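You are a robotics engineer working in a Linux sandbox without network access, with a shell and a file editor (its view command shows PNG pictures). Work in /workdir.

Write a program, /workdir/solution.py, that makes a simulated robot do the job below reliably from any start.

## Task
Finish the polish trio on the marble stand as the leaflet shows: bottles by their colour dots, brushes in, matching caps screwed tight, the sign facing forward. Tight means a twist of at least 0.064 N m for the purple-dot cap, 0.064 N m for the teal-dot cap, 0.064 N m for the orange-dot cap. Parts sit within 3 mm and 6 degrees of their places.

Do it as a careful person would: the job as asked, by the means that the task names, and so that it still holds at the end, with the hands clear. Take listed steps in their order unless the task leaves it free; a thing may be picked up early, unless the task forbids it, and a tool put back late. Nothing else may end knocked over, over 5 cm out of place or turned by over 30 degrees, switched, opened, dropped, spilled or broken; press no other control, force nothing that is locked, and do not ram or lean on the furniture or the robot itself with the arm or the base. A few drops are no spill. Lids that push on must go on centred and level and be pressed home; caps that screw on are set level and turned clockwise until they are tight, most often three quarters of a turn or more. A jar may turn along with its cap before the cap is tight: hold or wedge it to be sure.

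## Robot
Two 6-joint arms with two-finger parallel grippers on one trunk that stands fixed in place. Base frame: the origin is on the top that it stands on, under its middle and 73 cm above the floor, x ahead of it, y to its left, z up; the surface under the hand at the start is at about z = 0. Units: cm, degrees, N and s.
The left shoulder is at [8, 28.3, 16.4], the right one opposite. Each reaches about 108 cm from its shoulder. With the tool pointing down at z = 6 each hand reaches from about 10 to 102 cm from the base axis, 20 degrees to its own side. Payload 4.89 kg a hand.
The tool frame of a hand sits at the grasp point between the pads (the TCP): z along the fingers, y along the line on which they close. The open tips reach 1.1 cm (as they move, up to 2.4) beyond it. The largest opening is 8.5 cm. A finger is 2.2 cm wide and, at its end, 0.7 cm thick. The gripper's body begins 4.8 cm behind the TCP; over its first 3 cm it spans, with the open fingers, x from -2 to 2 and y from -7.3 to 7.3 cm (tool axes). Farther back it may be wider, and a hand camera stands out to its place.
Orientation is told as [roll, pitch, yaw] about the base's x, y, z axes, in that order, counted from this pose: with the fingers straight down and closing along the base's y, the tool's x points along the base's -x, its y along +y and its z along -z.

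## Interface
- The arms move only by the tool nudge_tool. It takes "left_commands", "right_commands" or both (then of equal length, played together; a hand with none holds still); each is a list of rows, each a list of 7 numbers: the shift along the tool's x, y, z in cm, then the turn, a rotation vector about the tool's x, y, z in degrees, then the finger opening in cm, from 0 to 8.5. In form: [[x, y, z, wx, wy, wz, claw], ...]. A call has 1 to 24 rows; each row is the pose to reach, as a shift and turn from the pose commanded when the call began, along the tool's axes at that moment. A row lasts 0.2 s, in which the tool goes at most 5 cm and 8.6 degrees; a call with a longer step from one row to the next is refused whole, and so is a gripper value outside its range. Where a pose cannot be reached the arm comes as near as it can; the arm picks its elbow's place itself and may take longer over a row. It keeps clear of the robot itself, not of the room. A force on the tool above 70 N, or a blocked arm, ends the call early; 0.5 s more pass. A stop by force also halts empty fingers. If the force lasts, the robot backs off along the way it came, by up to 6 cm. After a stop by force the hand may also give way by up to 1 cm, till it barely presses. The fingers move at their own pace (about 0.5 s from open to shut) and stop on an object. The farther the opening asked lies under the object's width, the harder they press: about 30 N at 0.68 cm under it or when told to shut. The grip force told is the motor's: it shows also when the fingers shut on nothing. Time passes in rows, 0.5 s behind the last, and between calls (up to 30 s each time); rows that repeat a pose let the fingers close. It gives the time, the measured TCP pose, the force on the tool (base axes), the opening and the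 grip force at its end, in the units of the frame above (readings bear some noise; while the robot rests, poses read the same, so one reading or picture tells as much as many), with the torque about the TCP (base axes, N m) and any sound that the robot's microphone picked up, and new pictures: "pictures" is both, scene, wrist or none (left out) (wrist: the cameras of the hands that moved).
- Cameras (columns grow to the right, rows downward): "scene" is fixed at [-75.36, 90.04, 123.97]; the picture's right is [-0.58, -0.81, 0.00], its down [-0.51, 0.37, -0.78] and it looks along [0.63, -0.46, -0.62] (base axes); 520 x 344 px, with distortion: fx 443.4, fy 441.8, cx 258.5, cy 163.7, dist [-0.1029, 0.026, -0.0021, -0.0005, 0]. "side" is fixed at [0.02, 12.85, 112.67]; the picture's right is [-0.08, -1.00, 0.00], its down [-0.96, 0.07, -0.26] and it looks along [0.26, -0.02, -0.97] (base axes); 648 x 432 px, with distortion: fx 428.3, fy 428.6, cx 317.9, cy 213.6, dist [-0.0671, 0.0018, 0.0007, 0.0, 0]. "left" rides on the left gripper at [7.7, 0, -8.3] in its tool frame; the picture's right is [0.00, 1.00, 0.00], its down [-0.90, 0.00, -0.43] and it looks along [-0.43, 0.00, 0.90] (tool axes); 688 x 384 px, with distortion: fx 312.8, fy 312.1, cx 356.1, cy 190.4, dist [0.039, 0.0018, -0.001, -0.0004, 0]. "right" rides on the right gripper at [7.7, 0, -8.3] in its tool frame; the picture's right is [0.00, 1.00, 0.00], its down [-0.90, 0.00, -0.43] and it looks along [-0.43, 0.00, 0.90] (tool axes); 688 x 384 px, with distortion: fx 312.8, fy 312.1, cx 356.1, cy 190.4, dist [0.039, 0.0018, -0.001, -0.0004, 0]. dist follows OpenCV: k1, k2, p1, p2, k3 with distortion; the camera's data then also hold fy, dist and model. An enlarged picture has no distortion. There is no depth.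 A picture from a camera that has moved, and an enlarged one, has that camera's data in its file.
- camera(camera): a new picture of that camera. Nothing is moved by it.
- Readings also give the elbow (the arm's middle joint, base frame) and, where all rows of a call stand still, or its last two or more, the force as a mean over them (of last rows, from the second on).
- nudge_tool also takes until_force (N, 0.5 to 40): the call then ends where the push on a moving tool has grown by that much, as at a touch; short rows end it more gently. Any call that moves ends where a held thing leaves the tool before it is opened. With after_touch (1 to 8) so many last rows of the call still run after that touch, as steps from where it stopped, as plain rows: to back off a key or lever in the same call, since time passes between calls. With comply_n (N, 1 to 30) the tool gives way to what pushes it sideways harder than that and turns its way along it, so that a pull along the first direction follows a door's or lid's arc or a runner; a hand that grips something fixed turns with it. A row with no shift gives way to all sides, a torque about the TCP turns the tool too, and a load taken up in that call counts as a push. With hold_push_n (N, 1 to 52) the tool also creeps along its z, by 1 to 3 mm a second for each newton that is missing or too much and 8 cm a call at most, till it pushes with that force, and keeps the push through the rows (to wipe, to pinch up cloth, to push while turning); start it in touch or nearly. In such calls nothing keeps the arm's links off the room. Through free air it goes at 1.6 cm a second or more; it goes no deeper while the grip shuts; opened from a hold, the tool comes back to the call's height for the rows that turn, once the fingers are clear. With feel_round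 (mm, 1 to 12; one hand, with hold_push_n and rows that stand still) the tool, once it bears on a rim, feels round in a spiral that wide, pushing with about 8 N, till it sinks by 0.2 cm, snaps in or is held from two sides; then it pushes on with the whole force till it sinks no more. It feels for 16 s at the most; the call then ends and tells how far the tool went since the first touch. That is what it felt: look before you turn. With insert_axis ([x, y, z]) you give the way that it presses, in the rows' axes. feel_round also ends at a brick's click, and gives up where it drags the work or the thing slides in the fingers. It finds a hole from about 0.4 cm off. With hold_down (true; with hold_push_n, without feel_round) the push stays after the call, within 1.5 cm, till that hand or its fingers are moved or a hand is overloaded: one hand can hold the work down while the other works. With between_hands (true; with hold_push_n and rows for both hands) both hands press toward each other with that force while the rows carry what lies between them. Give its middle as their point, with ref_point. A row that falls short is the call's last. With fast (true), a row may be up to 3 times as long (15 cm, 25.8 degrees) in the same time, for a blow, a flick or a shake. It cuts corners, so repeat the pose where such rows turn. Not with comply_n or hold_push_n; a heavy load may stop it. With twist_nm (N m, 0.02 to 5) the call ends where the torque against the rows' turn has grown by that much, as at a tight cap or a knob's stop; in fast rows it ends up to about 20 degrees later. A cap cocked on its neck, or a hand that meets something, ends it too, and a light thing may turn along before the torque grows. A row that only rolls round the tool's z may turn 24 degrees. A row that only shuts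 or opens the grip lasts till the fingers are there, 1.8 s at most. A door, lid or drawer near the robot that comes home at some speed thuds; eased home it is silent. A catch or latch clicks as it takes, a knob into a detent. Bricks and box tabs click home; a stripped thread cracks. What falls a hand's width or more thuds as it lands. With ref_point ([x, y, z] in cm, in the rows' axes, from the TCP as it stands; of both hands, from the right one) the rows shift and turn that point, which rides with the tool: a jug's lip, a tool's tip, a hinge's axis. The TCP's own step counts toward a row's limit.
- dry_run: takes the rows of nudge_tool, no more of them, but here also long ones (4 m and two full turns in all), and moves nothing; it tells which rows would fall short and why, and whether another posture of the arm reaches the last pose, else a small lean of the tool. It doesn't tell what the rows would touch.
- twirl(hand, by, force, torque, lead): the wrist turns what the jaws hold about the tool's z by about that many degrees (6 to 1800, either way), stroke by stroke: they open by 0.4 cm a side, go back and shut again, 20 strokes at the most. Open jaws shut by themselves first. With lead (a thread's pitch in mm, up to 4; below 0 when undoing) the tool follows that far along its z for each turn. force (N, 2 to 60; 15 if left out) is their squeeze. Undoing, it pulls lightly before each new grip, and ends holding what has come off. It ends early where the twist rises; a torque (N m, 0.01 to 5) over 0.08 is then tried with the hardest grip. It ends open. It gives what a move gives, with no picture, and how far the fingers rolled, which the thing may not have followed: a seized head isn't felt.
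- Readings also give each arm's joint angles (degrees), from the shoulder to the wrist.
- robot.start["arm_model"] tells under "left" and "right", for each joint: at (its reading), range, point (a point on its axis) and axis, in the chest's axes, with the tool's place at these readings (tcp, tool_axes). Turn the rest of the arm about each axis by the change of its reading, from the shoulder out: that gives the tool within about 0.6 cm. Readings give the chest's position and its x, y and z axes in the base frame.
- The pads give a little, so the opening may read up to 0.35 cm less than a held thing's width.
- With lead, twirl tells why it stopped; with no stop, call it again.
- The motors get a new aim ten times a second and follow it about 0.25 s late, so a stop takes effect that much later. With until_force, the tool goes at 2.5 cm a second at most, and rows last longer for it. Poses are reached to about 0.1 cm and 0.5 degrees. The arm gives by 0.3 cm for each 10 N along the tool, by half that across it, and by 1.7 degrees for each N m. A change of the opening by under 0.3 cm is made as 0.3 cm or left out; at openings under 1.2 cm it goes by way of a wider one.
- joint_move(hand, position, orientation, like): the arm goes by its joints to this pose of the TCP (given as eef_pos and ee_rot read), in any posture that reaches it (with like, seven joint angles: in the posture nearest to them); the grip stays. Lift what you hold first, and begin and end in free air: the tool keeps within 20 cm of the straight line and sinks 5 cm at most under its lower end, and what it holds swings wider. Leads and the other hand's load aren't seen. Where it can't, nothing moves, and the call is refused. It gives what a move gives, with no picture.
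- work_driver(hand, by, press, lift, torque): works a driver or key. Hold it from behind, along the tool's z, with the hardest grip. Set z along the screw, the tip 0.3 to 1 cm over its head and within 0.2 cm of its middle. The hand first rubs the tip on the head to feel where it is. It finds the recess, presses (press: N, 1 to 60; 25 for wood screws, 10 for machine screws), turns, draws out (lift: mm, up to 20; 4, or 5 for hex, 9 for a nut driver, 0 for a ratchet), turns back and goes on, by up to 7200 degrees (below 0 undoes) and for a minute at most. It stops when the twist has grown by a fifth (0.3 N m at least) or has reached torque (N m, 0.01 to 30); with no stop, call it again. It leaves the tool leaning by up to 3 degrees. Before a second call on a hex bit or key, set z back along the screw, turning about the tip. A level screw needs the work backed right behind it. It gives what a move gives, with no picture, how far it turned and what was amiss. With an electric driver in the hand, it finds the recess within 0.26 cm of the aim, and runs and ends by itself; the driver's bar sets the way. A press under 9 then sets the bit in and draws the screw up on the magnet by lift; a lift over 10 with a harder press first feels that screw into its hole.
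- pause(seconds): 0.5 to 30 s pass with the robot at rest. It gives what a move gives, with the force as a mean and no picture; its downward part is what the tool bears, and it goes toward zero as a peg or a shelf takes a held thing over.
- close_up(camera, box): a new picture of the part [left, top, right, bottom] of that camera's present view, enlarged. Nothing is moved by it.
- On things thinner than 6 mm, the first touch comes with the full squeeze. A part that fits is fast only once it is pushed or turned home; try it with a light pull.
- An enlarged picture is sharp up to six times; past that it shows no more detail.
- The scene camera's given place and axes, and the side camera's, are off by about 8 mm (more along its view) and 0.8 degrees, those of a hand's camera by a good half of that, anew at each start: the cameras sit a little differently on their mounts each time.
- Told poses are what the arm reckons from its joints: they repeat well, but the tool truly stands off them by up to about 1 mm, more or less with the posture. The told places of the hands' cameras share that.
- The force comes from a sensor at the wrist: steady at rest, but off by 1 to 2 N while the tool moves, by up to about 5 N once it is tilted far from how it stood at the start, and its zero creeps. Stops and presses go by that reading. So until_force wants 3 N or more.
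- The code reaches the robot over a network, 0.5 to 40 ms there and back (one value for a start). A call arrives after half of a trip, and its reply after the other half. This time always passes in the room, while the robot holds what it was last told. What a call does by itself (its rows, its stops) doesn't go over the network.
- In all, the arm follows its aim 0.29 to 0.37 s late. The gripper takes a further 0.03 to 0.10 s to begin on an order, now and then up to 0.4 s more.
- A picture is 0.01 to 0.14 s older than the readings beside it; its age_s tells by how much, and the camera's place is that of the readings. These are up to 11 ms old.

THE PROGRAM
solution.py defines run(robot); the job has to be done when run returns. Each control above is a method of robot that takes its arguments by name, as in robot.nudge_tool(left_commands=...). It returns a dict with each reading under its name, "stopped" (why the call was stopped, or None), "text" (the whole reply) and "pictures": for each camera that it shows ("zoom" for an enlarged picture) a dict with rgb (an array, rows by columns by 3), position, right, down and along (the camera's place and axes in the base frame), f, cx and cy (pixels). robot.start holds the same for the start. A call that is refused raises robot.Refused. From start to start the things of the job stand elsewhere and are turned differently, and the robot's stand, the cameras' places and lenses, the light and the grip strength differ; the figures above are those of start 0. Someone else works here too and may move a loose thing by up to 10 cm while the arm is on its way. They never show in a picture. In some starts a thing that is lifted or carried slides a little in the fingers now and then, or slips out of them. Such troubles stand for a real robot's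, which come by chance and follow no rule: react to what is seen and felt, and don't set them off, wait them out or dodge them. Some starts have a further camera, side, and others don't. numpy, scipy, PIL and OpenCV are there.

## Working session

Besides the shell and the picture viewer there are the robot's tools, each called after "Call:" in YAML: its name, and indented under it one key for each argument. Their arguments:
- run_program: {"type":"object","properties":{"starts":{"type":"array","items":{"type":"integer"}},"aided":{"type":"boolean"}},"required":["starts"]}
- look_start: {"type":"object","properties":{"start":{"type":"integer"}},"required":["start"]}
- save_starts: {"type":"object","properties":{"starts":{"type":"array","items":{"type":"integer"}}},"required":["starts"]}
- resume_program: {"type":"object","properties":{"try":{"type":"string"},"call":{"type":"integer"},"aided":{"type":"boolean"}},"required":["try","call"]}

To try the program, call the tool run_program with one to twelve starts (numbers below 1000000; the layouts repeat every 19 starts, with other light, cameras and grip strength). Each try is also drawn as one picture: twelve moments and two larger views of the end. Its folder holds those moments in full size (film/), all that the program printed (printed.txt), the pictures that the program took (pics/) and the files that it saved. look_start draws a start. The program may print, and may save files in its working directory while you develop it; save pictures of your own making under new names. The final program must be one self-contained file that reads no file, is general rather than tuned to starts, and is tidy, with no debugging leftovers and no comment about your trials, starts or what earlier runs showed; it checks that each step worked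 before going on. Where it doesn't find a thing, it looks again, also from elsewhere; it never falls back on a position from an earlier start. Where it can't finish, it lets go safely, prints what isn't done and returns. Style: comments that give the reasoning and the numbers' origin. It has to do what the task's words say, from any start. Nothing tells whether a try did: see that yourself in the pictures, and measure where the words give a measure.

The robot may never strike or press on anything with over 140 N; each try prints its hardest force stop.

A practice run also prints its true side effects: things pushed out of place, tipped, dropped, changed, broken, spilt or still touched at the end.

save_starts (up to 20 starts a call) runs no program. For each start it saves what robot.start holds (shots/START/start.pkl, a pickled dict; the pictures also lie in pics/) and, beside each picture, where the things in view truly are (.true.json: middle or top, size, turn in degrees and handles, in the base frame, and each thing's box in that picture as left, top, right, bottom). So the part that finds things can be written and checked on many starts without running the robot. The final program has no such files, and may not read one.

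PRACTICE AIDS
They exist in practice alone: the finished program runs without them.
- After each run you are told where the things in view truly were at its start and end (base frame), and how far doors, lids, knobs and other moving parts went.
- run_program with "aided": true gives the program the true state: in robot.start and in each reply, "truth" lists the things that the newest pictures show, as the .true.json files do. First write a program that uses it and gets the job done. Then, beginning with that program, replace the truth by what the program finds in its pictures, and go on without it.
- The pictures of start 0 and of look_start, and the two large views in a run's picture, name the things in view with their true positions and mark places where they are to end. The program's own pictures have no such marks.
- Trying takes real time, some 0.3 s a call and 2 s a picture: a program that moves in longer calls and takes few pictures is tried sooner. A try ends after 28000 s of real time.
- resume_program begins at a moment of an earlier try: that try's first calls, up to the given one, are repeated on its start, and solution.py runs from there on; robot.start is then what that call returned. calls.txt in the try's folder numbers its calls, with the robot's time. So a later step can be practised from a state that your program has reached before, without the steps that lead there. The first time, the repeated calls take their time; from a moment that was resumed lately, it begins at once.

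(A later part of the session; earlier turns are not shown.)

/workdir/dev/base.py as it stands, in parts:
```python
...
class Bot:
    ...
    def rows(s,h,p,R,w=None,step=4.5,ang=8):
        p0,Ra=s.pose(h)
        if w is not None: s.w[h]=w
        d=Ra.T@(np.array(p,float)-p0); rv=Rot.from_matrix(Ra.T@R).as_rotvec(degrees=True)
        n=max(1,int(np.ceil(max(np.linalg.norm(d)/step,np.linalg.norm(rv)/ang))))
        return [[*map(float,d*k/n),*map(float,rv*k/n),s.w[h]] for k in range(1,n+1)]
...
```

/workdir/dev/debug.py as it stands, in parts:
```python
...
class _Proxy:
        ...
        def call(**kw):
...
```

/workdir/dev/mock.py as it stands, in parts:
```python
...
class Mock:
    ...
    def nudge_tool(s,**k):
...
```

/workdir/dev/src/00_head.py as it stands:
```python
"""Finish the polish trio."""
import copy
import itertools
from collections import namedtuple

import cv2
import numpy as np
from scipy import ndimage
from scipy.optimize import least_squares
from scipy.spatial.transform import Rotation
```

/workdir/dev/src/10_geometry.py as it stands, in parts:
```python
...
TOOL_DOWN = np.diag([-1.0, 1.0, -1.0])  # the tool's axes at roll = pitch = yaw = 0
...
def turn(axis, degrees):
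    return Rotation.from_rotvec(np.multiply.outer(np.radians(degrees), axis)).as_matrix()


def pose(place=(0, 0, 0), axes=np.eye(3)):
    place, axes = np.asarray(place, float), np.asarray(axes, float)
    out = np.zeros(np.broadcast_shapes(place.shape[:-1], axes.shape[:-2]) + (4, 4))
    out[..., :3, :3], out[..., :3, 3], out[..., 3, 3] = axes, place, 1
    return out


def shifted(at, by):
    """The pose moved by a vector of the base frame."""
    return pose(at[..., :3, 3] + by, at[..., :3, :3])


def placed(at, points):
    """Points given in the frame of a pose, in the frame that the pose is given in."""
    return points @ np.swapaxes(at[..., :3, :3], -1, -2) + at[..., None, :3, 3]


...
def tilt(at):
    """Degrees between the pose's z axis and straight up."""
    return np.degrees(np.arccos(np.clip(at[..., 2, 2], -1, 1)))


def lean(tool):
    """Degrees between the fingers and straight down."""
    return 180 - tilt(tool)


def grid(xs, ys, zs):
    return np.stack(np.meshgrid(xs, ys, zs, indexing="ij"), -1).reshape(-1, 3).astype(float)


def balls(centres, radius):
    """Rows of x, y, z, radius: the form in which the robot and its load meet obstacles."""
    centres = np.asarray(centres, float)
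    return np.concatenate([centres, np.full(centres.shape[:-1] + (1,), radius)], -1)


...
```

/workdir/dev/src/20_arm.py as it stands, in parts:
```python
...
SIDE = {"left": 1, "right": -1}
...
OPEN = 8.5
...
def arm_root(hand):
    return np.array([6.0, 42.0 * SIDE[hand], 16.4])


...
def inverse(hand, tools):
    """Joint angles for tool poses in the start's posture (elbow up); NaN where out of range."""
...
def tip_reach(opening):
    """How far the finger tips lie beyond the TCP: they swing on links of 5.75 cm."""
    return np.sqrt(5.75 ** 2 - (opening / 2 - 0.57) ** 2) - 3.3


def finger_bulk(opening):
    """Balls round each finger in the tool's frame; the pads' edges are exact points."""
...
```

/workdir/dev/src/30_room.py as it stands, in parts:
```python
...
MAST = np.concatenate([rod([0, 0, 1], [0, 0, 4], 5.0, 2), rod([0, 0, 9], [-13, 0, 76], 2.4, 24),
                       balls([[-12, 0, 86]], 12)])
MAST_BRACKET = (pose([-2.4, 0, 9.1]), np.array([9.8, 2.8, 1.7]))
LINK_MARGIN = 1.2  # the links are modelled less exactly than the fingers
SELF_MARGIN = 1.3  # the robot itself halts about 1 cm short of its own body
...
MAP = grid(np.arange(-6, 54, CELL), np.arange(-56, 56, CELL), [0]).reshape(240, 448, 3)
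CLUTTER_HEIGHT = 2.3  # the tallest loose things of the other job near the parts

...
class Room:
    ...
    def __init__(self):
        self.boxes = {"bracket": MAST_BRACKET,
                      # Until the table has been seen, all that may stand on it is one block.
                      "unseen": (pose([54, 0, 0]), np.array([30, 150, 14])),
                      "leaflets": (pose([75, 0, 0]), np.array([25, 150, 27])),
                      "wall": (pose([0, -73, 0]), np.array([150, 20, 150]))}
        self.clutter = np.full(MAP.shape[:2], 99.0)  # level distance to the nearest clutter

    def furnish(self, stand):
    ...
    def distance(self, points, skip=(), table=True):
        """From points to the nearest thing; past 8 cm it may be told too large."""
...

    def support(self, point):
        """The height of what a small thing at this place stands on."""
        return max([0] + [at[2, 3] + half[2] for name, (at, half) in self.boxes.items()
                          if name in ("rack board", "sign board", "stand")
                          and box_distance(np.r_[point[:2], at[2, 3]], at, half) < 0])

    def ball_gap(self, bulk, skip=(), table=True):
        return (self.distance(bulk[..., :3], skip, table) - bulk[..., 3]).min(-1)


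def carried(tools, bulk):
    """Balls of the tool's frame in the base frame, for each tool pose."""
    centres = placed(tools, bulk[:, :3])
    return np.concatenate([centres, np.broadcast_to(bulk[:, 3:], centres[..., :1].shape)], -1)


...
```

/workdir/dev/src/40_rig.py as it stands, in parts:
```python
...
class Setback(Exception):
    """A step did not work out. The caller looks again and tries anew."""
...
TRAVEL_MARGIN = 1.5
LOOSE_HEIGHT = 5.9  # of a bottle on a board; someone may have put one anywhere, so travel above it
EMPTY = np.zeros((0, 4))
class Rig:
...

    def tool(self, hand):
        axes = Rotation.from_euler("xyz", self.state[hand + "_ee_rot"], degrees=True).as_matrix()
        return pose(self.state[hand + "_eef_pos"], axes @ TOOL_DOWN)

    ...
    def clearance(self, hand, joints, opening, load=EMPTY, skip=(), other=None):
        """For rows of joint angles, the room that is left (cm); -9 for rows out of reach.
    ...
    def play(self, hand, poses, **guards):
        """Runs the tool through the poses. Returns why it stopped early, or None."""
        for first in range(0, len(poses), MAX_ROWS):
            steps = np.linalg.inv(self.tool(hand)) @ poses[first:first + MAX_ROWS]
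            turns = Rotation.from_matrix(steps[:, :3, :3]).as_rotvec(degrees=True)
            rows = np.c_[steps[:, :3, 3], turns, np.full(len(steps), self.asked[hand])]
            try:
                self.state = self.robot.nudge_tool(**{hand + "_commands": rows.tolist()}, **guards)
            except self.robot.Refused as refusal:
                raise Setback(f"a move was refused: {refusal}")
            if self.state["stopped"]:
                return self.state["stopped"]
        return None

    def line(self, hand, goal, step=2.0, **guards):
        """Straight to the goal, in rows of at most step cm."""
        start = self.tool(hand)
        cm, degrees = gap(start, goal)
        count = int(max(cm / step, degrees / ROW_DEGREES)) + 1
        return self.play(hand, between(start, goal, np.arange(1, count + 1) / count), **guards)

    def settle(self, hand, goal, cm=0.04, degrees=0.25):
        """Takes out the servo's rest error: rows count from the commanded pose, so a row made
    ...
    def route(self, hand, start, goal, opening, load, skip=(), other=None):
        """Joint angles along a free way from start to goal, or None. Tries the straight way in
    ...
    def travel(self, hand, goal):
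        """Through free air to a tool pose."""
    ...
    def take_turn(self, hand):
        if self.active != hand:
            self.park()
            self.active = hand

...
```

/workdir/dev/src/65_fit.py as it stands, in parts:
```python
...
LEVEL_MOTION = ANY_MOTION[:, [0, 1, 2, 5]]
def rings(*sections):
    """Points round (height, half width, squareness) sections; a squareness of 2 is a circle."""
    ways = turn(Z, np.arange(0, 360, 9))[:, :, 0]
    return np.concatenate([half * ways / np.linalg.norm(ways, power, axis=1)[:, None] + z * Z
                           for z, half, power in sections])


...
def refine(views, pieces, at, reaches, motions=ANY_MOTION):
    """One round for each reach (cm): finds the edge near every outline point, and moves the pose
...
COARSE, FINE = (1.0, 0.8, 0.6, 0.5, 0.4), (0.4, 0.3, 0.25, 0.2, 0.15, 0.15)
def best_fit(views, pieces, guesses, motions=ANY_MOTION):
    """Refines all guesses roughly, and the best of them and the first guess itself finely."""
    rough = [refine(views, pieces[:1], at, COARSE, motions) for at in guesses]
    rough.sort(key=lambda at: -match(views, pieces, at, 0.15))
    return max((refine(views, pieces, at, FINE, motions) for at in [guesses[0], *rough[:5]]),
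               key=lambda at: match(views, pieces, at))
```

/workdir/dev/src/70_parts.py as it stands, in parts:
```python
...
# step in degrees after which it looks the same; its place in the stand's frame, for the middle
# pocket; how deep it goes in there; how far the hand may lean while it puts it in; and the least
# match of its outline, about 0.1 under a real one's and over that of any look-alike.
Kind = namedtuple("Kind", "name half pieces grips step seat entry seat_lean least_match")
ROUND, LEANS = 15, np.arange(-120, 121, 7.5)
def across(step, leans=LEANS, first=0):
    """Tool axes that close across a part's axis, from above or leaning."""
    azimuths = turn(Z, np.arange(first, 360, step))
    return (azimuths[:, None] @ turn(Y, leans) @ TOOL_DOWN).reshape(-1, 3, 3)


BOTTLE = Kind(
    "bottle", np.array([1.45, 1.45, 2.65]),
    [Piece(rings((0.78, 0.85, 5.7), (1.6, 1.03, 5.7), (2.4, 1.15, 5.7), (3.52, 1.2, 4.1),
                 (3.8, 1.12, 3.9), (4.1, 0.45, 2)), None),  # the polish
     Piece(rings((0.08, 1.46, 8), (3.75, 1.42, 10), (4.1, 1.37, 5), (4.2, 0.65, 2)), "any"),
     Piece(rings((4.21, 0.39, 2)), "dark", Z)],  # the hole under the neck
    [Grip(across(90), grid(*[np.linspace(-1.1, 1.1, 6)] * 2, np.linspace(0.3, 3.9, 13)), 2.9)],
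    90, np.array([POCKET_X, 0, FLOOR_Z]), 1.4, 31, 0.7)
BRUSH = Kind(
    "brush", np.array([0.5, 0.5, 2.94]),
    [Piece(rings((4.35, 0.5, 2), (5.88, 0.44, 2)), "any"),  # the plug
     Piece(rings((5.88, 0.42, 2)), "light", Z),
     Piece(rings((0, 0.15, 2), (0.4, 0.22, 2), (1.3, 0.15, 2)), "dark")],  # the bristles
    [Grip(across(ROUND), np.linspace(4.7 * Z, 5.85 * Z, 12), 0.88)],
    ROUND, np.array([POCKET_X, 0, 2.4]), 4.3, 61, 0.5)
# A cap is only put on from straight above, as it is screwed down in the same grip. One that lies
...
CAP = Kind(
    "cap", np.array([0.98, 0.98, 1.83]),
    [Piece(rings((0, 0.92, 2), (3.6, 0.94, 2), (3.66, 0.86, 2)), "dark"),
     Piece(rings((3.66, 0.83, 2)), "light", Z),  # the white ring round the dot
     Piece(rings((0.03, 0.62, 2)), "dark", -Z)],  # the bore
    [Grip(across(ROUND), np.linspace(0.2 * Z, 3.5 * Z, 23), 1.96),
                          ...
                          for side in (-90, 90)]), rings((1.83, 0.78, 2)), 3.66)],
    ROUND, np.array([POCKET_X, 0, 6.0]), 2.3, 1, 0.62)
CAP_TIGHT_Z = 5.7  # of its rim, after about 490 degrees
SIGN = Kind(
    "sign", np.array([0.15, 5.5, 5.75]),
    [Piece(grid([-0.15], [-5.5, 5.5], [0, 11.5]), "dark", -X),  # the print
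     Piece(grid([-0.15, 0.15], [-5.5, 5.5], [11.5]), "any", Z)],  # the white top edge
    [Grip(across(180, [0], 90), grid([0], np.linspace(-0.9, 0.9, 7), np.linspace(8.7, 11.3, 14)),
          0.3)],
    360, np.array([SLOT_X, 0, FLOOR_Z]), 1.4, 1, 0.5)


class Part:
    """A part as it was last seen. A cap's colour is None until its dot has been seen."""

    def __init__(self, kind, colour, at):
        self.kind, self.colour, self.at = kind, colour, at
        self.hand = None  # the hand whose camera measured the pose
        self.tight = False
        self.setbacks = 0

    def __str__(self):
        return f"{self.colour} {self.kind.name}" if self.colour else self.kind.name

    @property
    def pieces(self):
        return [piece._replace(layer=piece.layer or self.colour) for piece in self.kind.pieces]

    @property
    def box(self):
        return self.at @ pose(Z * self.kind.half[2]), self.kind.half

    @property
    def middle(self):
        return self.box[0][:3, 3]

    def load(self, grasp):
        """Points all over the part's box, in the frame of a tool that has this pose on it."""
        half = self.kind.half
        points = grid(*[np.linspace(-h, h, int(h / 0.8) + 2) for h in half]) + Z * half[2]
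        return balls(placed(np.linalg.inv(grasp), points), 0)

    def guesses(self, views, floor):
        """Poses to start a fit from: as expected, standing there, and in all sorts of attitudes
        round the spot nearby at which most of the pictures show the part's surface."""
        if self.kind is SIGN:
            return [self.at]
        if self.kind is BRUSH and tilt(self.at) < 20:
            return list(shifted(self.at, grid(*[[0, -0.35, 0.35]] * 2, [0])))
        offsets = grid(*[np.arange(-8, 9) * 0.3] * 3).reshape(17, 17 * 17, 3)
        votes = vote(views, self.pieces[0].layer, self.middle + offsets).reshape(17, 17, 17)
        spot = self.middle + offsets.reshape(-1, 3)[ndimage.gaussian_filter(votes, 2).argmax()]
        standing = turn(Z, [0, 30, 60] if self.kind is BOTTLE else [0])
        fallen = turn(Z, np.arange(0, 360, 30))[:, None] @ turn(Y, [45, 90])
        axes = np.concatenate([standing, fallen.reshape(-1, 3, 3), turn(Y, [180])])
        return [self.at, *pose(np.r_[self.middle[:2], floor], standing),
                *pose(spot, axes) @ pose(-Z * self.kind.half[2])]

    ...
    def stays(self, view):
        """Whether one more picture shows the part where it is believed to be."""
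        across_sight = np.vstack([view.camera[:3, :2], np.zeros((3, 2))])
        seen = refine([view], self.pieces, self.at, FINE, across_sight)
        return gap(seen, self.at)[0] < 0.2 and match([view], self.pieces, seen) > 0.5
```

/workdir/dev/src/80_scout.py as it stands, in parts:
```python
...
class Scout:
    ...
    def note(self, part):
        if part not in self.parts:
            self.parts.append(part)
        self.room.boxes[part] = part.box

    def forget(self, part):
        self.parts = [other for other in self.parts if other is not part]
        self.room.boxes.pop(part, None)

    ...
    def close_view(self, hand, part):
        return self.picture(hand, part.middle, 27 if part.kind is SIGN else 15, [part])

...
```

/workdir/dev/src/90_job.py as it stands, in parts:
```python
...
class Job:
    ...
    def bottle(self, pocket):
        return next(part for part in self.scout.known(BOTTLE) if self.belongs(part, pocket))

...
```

```bash
cd /workdir/dev && cp -r src src_v1 && python3 - <<'E'
import re
def sub(f,a,b,n=1):
    s=open('src/'+f).read(); assert s.count(a)>=1,(f,a); assert n!=1 or s.count(a)==1,(f,a,s.count(a)); open('src/'+f,'w').write(s.replace(a,b))
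sub('00_head.py','from collections import namedtuple\n','from collections import namedtuple\nfrom functools import partial\n')
# room
sub('30_room.py','LINK_MARGIN = 1.2','FEET = np.concatenate([MAST[:1], balls([arm_root(hand) * [1, 1, 0] for hand in SIDE], 7.4)])\nLINK_MARGIN = 1.2')
sub('30_room.py','''        self.clutter = np.full(MAP.shape[:2], 99.0)  # level distance to the nearest clutter
''','''        self.clutter = NO_CLUTTER  # a map of the level distance to the nearest clutter
''')
sub('30_room.py','''CLUTTER_HEIGHT = 2.3''','''NO_CLUTTER = np.full(MAP.shape[:2], 99.0)
CLUTTER_HEIGHT = 2.3''')
sub('30_room.py','''    def support(self, point):''','''    def space(self, points, skip):
        """From points to the nearest thing that stands on the table, the robot's feet too."""
        return np.minimum(self.distance(points, skip, table=False),
                          ball_gap(balls(points[..., None, :], 0), FEET))

    def support(self, point):''')
# rig
sub('40_rig.py','''    def tool(self, hand):''','''    def call(self, control, **arguments):
        try:
            return getattr(self.robot, control)(**arguments)
        except self.robot.Refused as refusal:
            raise Setback(f"{control} was refused: {refusal}") from refusal

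    def act(self, control, **arguments):
        """Calls a control that moves the robot. Returns why it stopped early, or None."""
        self.state = self.call(control, **arguments)
        return self.state["stopped"]

    def tool(self, hand):''')
sub('40_rig.py','''            try:
                self.state = self.robot.nudge_tool(**{hand + "_commands": rows.tolist()}, **guards)
            except self.robot.Refused as refusal:
                raise Setback(f"a move was refused: {refusal}")
            if self.state["stopped"]:
                return self.state["stopped"]
''','''            if self.act("nudge_tool", **{hand + "_commands": rows.tolist()}, **guards):
                return self.state["stopped"]
''')
# fit
sub('65_fit.py','''    """Refines all guesses roughly, and the best of them and the first guess itself finely."""
    rough = [refine(views, pieces[:1], at, COARSE, motions) for at in guesses]
''','''    """Refines all guesses roughly, and the best of them and the first guess itself finely. Glare
    can pull a rough fit over, so each guess is also tried with its tilt kept."""
    rough = [refine(views, pieces[:1], at, COARSE, kept)
             for at in guesses for kept in (motions, LEVEL_MOTION)]
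''')
sub('65_fit.py','*rough[:5]','*rough[:6]')
# parts
sub('70_parts.py','''# pocket; how deep it goes in there; how far the hand may lean while it puts it in; and the least
# match of its outline, about 0.1 under a real one's and over that of any look-alike.
Kind = namedtuple("Kind", "name half pieces grips step seat entry seat_lean least_match")''',
'''# pocket; how deep it goes in there, and how much of it the fingers have to leave bare for that;
# how far the hand may lean meanwhile; and the least match of its outline, which lies between
# that of a real one and that of any look-alike.
Kind = namedtuple("Kind", "name half pieces grips step seat entry bare seat_lean least_match")''')
sub('70_parts.py','FLOOR_Z]), 1.4, 31, 0.7)','FLOOR_Z]), 1.4, 1.4, 31, 0.68)')
sub('70_parts.py','2.4]), 4.3, 61, 0.5)','2.4]), 4.3, 4.3, 61, 0.5)')
sub('70_parts.py','6.0]), 2.3, 1, 0.62)','6.0]), 2.3, 0.8, 1, 0.62)')
sub('70_parts.py','FLOOR_Z]), 1.4, 1, 0.5)','FLOOR_Z]), 1.4, 1.4, 1, 0.5)')
sub('70_parts.py','''    def load(self, grasp):
        """Points all over the part's box, in the frame of a tool that has this pose on it."""
        half = self.kind.half
        points = grid(*[np.linspace(-h, h, int(h / 0.8) + 2) for h in half]) + Z * half[2]
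        return balls(placed(np.linalg.inv(grasp), points), 0)
''','''    @property
    def points(self):
        """All over its box, in its own frame."""
        half = self.kind.half
        return grid(*[np.linspace(-h, h, int(h / 0.8) + 2) for h in half]) + Z * half[2]

    def load(self, grasp):
        """Balls round the part, in the frame of a tool that has this pose on it."""
        return balls(placed(np.linalg.inv(grasp), self.points), LOAD_SLACK)
''')
sub('70_parts.py','''

class Part:''','''KINDS = (BOTTLE, BRUSH, CAP, SIGN)  # in the leaflet's order
LOAD_SLACK = 1.2  # cm of room round a carried part on top of the margin, as it may slide


class Part:''')
sub('70_parts.py','if self.kind is BRUSH and tilt(self.at) < 20:','if self.kind is BRUSH:')
E
cat > src/75_plan.py <<'E'
# ---------------------------------------------------------------------------------------------
# Planning: one grasp that is free both where the part is and where it is to go.
# ---------------------------------------------------------------------------------------------
# Where a part may go: for each hand a stack of level frames, and a merit for each frame; the
# attitudes that the part may have in them; and entry, bare and lean as for a Kind.
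Goal = namedtuple("Goal", "name frames merits attitudes entry bare lean")
Plan = namedtuple("Plan", "score goal hand grasp width opening sidestep target")
MAX_LEAN = 61  # further over, the gripper's body meets the table
FINGER_MARGIN = 0.12  # parts and fixtures are measured to about 1 mm
APPROACH, RETREAT, RELEASE_GAP, SKIM = 7.0, 6.0, 0.5, 0.3
SIDE_GAPS = np.array([0, 0.35, 0.6, 1.0])  # between a pad and the part on the way in
# Where the middle of the contact surface may lie, across the pad and behind its tip.
PAD_OFFSETS = grid(np.arange(-6, 7) * 0.2, [0], -np.arange(-4, 14) * 0.15)


def backed(tool, cm):
    return tool @ pose(np.multiply.outer(cm, -Z))


def lift_height(part, at, entry):
    """How far to raise a part from a pose: out of any hole, and above all loose things."""
    lowest = placed(at, part.points)[:, 2].min()
    return max(entry + 0.5, LOOSE_HEIGHT - lowest) + TRAVEL_MARGIN + LOAD_SLACK


def way_out(room, part):
    """The level sidestep, made SKIM cm up, after which a part can be lifted freely. One that
    lies under the rack's bar would hook the rack; one that sits in a hole has to go straight."""
    if tilt(part.at) < 10 and (part.kind in (BRUSH, SIGN) or room.support(part.middle) > 1):
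        return np.zeros(3)
    points = placed(part.at, part.points)

    def space(offsets):
        return room.space(points + offsets[..., None, :], [part])

    ways = turn(Z, np.arange(0, 360, 22.5))[:, :, 0]
    sidesteps = np.vstack([np.zeros(3), *np.multiply.outer([0.5, 1, 1.5, 2, 3], ways)])
    sliding = space(sidesteps[:, None] * np.linspace(0.2, 1, 5)[:, None] + SKIM * Z)
    rubs = (sliding < np.minimum(space(np.zeros(3)), FINGER_MARGIN) - 0.05).any((1, 2))
    rising = space(sidesteps[:, None] + np.outer(np.arange(0.5, 9), Z)).min((1, 2))
    length = np.linalg.norm(sidesteps, axis=1)
    return sidesteps[np.argmax(np.minimum(rising, 0.3) - 0.06 * length - 99 * rubs * length)]


def best_grasp(room, part, grip, axes, attitude, bare):
    """For given tool axes, the best place of the pads on the part: score, the tool's pose in the
    part's frame, and the opening to come in with. None if the fingers have no room."""
    middle, tip = grip.contact.mean(0), tip_reach(grip.width)
    on_pad = (grip.contact - middle) @ axes + PAD_OFFSETS[:, None]
    share = ((np.abs(on_pad[..., 0]) < 1.0) & (on_pad[..., 2] < -0.05)
             & (on_pad[..., 2] > -3.6)).mean(1)
    grasps = pose(middle - (PAD_OFFSETS + tip * Z) @ axes.T, axes)
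    fingers = np.concatenate(finger_bulk(grip.width))
    # At the goal the fingers stay above the table, or above the rim of what the part goes into.
    headroom = (carried(attitude @ grasps, fingers) @ [0, 0, 1, -1]).min(1) - bare
    good = (share > 0.25) & (headroom > FINGER_MARGIN)
    if not good.any():
        return None
    share, grasps, headroom = share[good], grasps[good], headroom[good]
    free = np.minimum.accumulate([
        room.ball_gap(carried(part.at @ grasps, np.concatenate(finger_bulk(grip.width + 2 * side))),
                      [part]) for side in SIDE_GAPS])[1:]
    score = (2 * np.minimum(share, 0.55) + 0.3 * share - 0.15 * np.abs(PAD_OFFSETS[good, 0])
             + 1.5 * np.minimum(free, 0.4) + np.minimum(headroom, 0.4)
             + 0.4 * SIDE_GAPS[1:, None] - 99 * (free < FINGER_MARGIN))
    side, best = np.unravel_index(score.argmax(), score.shape)
    if score[side, best] < 0:
        return None
    return score[side, best], grasps[best], grip.width + 2 * SIDE_GAPS[side + 1]


def complete(rig, part, plan, attitude):
    """Checks a plan's grasp for the whole arm and chooses its target. None if there is none."""
    goal, hand, grasp, width = plan.goal, plan.hand, plan.grasp, plan.width

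    def free(tools, opening):
        return rig.clearance(hand, inverse(hand, tools), opening, skip=[part])

    pick, height = part.at @ grasp, lift_height(part, part.at, part.kind.entry)
    lifted = shifted(pick, plan.sidestep + np.outer(np.linspace(SKIM, height, 5), Z))
    least = min(free(backed(pick, np.linspace(0, APPROACH, 6)), plan.opening).min(),
                free(lifted, width).min())
    if least < FINGER_MARGIN:
        return None
    start = inverse(hand, lifted[-1])[0]
    targets, score = goal.frames[hand] @ attitude, goal.merits.copy()
    tools = targets @ grasp
    hovers = shifted(tools, Z * lift_height(part, targets[0], goal.entry))
    for poses, opening in ((tools, width + 2 * RELEASE_GAP), (hovers, width),
                           (backed(tools, RETREAT), width + 2 * RELEASE_GAP)):
        alive = np.flatnonzero(score > -9)
        room = free(poses[alive], opening)
        score[alive] += np.where(room > FINGER_MARGIN, 0.3 * np.minimum(room, 1.5), -99)
    ends = inverse(hand, hovers)
    # Short ways are best, and a wrist with room to roll both ways.
    score -= np.nan_to_num(np.abs(ends - start).max(1) / 400
                           + np.maximum(np.abs(ends[:, 5]) - 90, 0) / 100)
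    for best in np.argsort(-score)[:3]:
        if score[best] > -9 and rig.route(hand, start, ends[best], width, part.load(grasp),
                                          [part]) is not None:
            return plan._replace(score=plan.score + score[best] + min(least, 0.5),
                                 target=targets[best])
    return None


def find_plan(rig, part, goal, hands):
    """The best way to bring a part to a goal, or None. After a setback chance has a say, so that
    the next try differs."""
    if not (goal.merits > -9).any():
        return None
    options, sidestep = [], way_out(rig.room, part)
    for grip in part.kind.grips:
        for axes in grip.axes[lean(part.at[:3, :3] @ grip.axes) < MAX_LEAN]:
            attitude = goal.attitudes[lean(goal.attitudes[:, :3, :3] @ axes).argmin()]
            leans = np.array([lean(at[:3, :3] @ axes) for at in (part.at, attitude)])
            found = leans[1] < goal.lean and best_grasp(rig.room, part, grip, axes, attitude,
                                                        goal.bare)
            if found:
                # Jaws that close on a slope shove the part along the table.
                slope = abs((part.at[:3, :3] @ axes)[2, 1])
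                score = (found[0] - leans.sum() / 120 - slope
                         + 0.1 * part.setbacks * rig.random.normal())
                options.append((Plan(score, goal, None, found[1], grip.width, found[2], sidestep,
                                     None), attitude))
    plans = []
    for option, attitude in sorted(options, key=lambda pair: -pair[0].score):
        # An arm reckons a little wrong, so the one that measured the part fits it best.
        plans += filter(None, [complete(rig, part, option._replace(
            hand=hand, score=option.score + 0.5 * (hand == part.hand)), attitude)
            for hand in hands])
        if len(plans) >= 8 and any(plan.hand == part.hand for plan in plans) or len(plans) >= 16:
            break
    return max(plans, key=lambda plan: plan.score, default=None)


def free_places(room, stand, part):
    """Spots on the table and the boards with room all round, those near the stand first."""
    spots = grid(np.arange(10, stand[0, 3] + 8, 2.0), np.arange(-30, 31, 2.0), [0])
    ring = rings((0, 2.6, 2))[::5]
    floors = np.array([[room.support(point) for point in spot + ring] for spot in spots])
    spots[:, 2] = floors[:, 0]
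    space = room.space(spots + Z, [part, "rack board", "sign board"])
    score = np.minimum(space, 7) - np.linalg.norm(spots - stand[:3, 3], axis=1) / 10
    score[(np.ptp(floors, axis=1) > 0) | (spots[:, 2] > 1) | (space < 3.5)] = -99
    chosen = []
    while len(chosen) < 10 and score.max() > -99:
        chosen.append(spots[score.argmax()])
        score[np.linalg.norm(spots - chosen[-1], axis=1) < 4.5] = -99
    return np.reshape(chosen, (-1, 3))


def resting_goal(rig, stand, part, lying):
    """A free place on which to put a part down for a new grasp, standing or lying."""
    kind, turns = part.kind, turn(Z, np.arange(0, 360, 30))
    frames = pose(free_places(rig.room, stand, part)[:, None], turns).reshape(-1, 4, 4)
    merits = -0.03 * (np.arange(len(frames)) // len(turns))
    attitudes = pose()[None]
    if lying:
        attitudes = (pose(Z * kind.half[0], turn(Y, 90) @ turn(Z, np.arange(0, 360, kind.step)))
                     @ pose(-Z * kind.half[2]))
        # Its top then points along the frame's x. To stand it up next, a hand has to come in
        # slanting from that side, with its camera underneath.
        tools = frames @ pose([2, 0, 3.5], turn(Y, 33) @ turn(Z, 180) @ TOOL_DOWN)
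        room = np.max([np.min([rig.clearance(hand, inverse(hand, backed(tools, cm)), 5, skip=[part])
                               for cm in (0, APPROACH)], 0) for hand in SIDE], 0)
        merits += np.where(room > 0.5, np.minimum(room, 1), -99)
    return Goal("lay down" if lying else "stand up", dict.fromkeys(SIDE, frames), merits,
                attitudes, 0, 0, MAX_LEAN)


E
cat > src/85_handler.py <<'E'
# ---------------------------------------------------------------------------------------------
# Handling: taking a part, putting it down, screwing a cap on.
# ---------------------------------------------------------------------------------------------
TOUCH = 5.0  # N: the force reading wanders by 1 to 2 N while the tool moves
# Rows in cm. A stop comes 0.35 s late and the arm gives 0.03 cm per N, so creeping ends a touch
# at about 11 N and the guarded pace at about 23 N.
CREEP, GUARDED = 0.1, 0.3
SQUEEZE = 0.7  # cm under the width: the full 30 N
LONGEST_SLIDE = 2.2  # cm: the pads overlap a part by about this much
TWIST = 0.12  # N m: about twice what is asked
PITCH = 2.0  # mm, of the caps' thread


class Handler:
    def __init__(self, scout):
        self.scout, self.rig = scout, scout.rig

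    def holds(self, hand, width):
        """Whether the fingers rest on something of that width; the pads give by up to 0.35 cm."""
        return -min(0.35, width / 2) < self.rig.width(hand) - width < 0.2

    def check_hold(self, plan):
        if not self.holds(plan.hand, plan.width):
            raise Setback("it has slipped in the fingers or out of them")

    def let_go(self, hand, width):
        self.rig.fingers(hand, width + 2 * RELEASE_GAP)
        self.rig.load[hand] = EMPTY
        self.rig.line(hand, backed(self.rig.tool(hand), RETREAT), 1.0)

    def clasp(self, hand, tool, width, opening):
        """From APPROACH cm behind a tool pose: goes in and shuts the fingers on something of
        that width. Otherwise it comes out again."""
        rig = self.rig
        try:
            if rig.line(hand, tool, GUARDED, until_force=TOUCH):
                raise Setback("the fingers met something")
            rig.settle(hand, tool)
            rig.fingers(hand, width - SQUEEZE)
            if not self.holds(hand, width):
                raise Setback(f"the fingers shut to {rig.width(hand)} cm, not {width} cm")
        except Setback:
            rig.fingers(hand, max(opening, rig.width(hand)))
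            rig.line(hand, backed(tool, APPROACH), 1.0)
            raise

    def pick(self, part, plan):
        rig, hand, tool = self.rig, plan.hand, part.at @ plan.grasp
        rig.take_turn(hand)
        rig.fingers(hand, plan.opening)
        rig.travel(hand, backed(tool, APPROACH))
        if not part.stays(self.scout.close_view(hand, part)):
            raise Setback("it is no longer where it was")
        self.clasp(hand, tool, plan.width, plan.opening)
        self.scout.forget(part)
        rig.load[hand] = part.load(plan.grasp)
        if part.kind is CAP and part.at[2, 3] > CAP_TIGHT_Z - 1:
            self.unscrew(part, plan)
        start = rig.tool(hand)
        way = [SKIM * Z, SKIM * Z + plan.sidestep] if plan.sidestep.any() else []
        for shift in way + [plan.sidestep + Z * lift_height(part, part.at, part.kind.entry)]:
            stopped = rig.line(hand, shifted(start, shift), 0.5, until_force=4 * TOUCH)
            self.check_hold(plan)
            if stopped:
                raise Setback(f"lifting ended early: {stopped}")

    def lower(self, part, plan):
        """Carries the part over its target and down till it rests. Returns how far above the
        planned height the hand then is."""
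        rig, hand, tool = self.rig, plan.hand, plan.target @ plan.grasp
        rig.travel(hand, shifted(tool, Z * lift_height(part, plan.target, plan.goal.entry)))
        self.check_hold(plan)
        above = shifted(tool, Z * (plan.goal.entry + 0.8))
        if not rig.line(hand, above, GUARDED, until_force=TOUCH):
            rig.settle(hand, above)
            rig.line(hand, shifted(tool, -0.5 * Z), CREEP, until_force=TOUCH)
        self.check_hold(plan)
        if plan.goal.entry and rig.tool(hand)[2, 3] - tool[2, 3] > 0.25:
            # The fits leave about 1 mm of play, so a part may catch on a rim.
            rig.play(hand, np.stack([rig.tool(hand)] * 3), hold_push_n=9, feel_round=3,
                     insert_axis=(-Z @ tool[:3, :3]).tolist())
        return rig.tool(hand)[2, 3] - tool[2, 3]

    def screw(self, cap, plan):
        """Turns a cap that has been set on till the twist rises; that takes about 540 degrees."""
        rig, hand, tool = self.rig, plan.hand, plan.target @ plan.grasp
        high = rig.tool(hand)[2, 3] - tool[2, 3]
        if high > 0.4:  # it has slid in the fingers: take it deeper again
            rig.fingers(hand, plan.width + 2 * RELEASE_GAP)
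            rig.line(hand, shifted(rig.tool(hand), -high * Z), GUARDED, until_force=TOUCH)
        for _ in range(2):
            stopped = rig.act("twirl", hand=hand, by=720, force=20, torque=TWIST, lead=PITCH)
            if stopped:
                cap.tight = "torque asked" in stopped
                return

    def unscrew(self, cap, plan):
        """Frees a cap that went on badly, so that its bottle does not come up with it."""
        cap.tight = False
        self.rig.act("twirl", hand=plan.hand, by=-720, force=30, torque=2 * TWIST, lead=-PITCH)
        self.rig.fingers(plan.hand, plan.width - SQUEEZE)

    def put(self, part, plan):
        # The hand ends high if the part has slid in the fingers, but also if it stands on a rim.
        # So it is only let go where it has to be inside its hole.
        high = self.lower(part, plan)
        if high > min(LONGEST_SLIDE, plan.goal.entry - 0.4 if plan.goal.entry else np.inf):
            raise Setback(f"it came to rest {high:.1f} cm too high")
        part.at = plan.target
        if part.kind is CAP and plan.goal.name == "seat":
            self.screw(part, plan)
        self.let_go(plan.hand, plan.width)

    def put_back(self, part, plan):
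        """After a setback: sets the part down where it came from, if it is still held."""
        rig, hand = self.rig, plan.hand
        back = plan._replace(target=shifted(part.at, plan.sidestep))
        if not (tilt(part.at) < 10 and part.kind in (BRUSH, SIGN)):
            back = back._replace(goal=plan.goal._replace(entry=0))
        with contextlib.suppress(Setback):
            self.check_hold(plan)
            rig.line(hand, shifted(rig.tool(hand), Z * max(0, 18 - rig.tool(hand)[2, 3])), 0.5,
                     until_force=4 * TOUCH)
            self.lower(part, back)
        if rig.width(hand) > rig.asked[hand] + 0.15:  # never let go of anything in mid-air
            rig.line(hand, shifted(rig.tool(hand), -rig.tool(hand)[2, 3] * Z), GUARDED,
                     until_force=TOUCH)
        self.let_go(hand, max(plan.width, rig.width(hand)))

    def move(self, part, plan):
        """Afterwards the part's pose tells where to look for it, whatever has happened."""
        try:
            self.pick(part, plan)
            self.put(part, plan)
        except Setback:
            if len(self.rig.load[plan.hand]):
                self.put_back(part, plan)
            raise
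        finally:
            self.scout.note(part)

    def square(self, bottle, degrees):
        """Turns a capped bottle in its pocket. It is held by its body, front and back, as turning
        it back by the cap could loosen that."""
        rig, hand, width = self.rig, bottle.hand, BOTTLE.grips[0].width
        tools = bottle.at @ pose(Z * (2.4 + tip_reach(width)), across(90, [0]))
        tools = tools[np.abs(tools[:, 0, 1]) > 0.7]
        tool = tools[rig.clearance(hand, inverse(hand, backed(tools, APPROACH)), OPEN).argmax()]
        rig.take_turn(hand)
        rig.fingers(hand, width + 1.6)
        rig.travel(hand, backed(tool, APPROACH))
        self.clasp(hand, tool, width, width + 1.6)
        rig.line(hand, pose(tool[:3, 3], turn(Z, degrees) @ tool[:3, :3]))
        self.let_go(hand, width)


E
sed -i 's/^import copy$/import contextlib\nimport copy/' src/00_head.py
```

```text
(no output)
```

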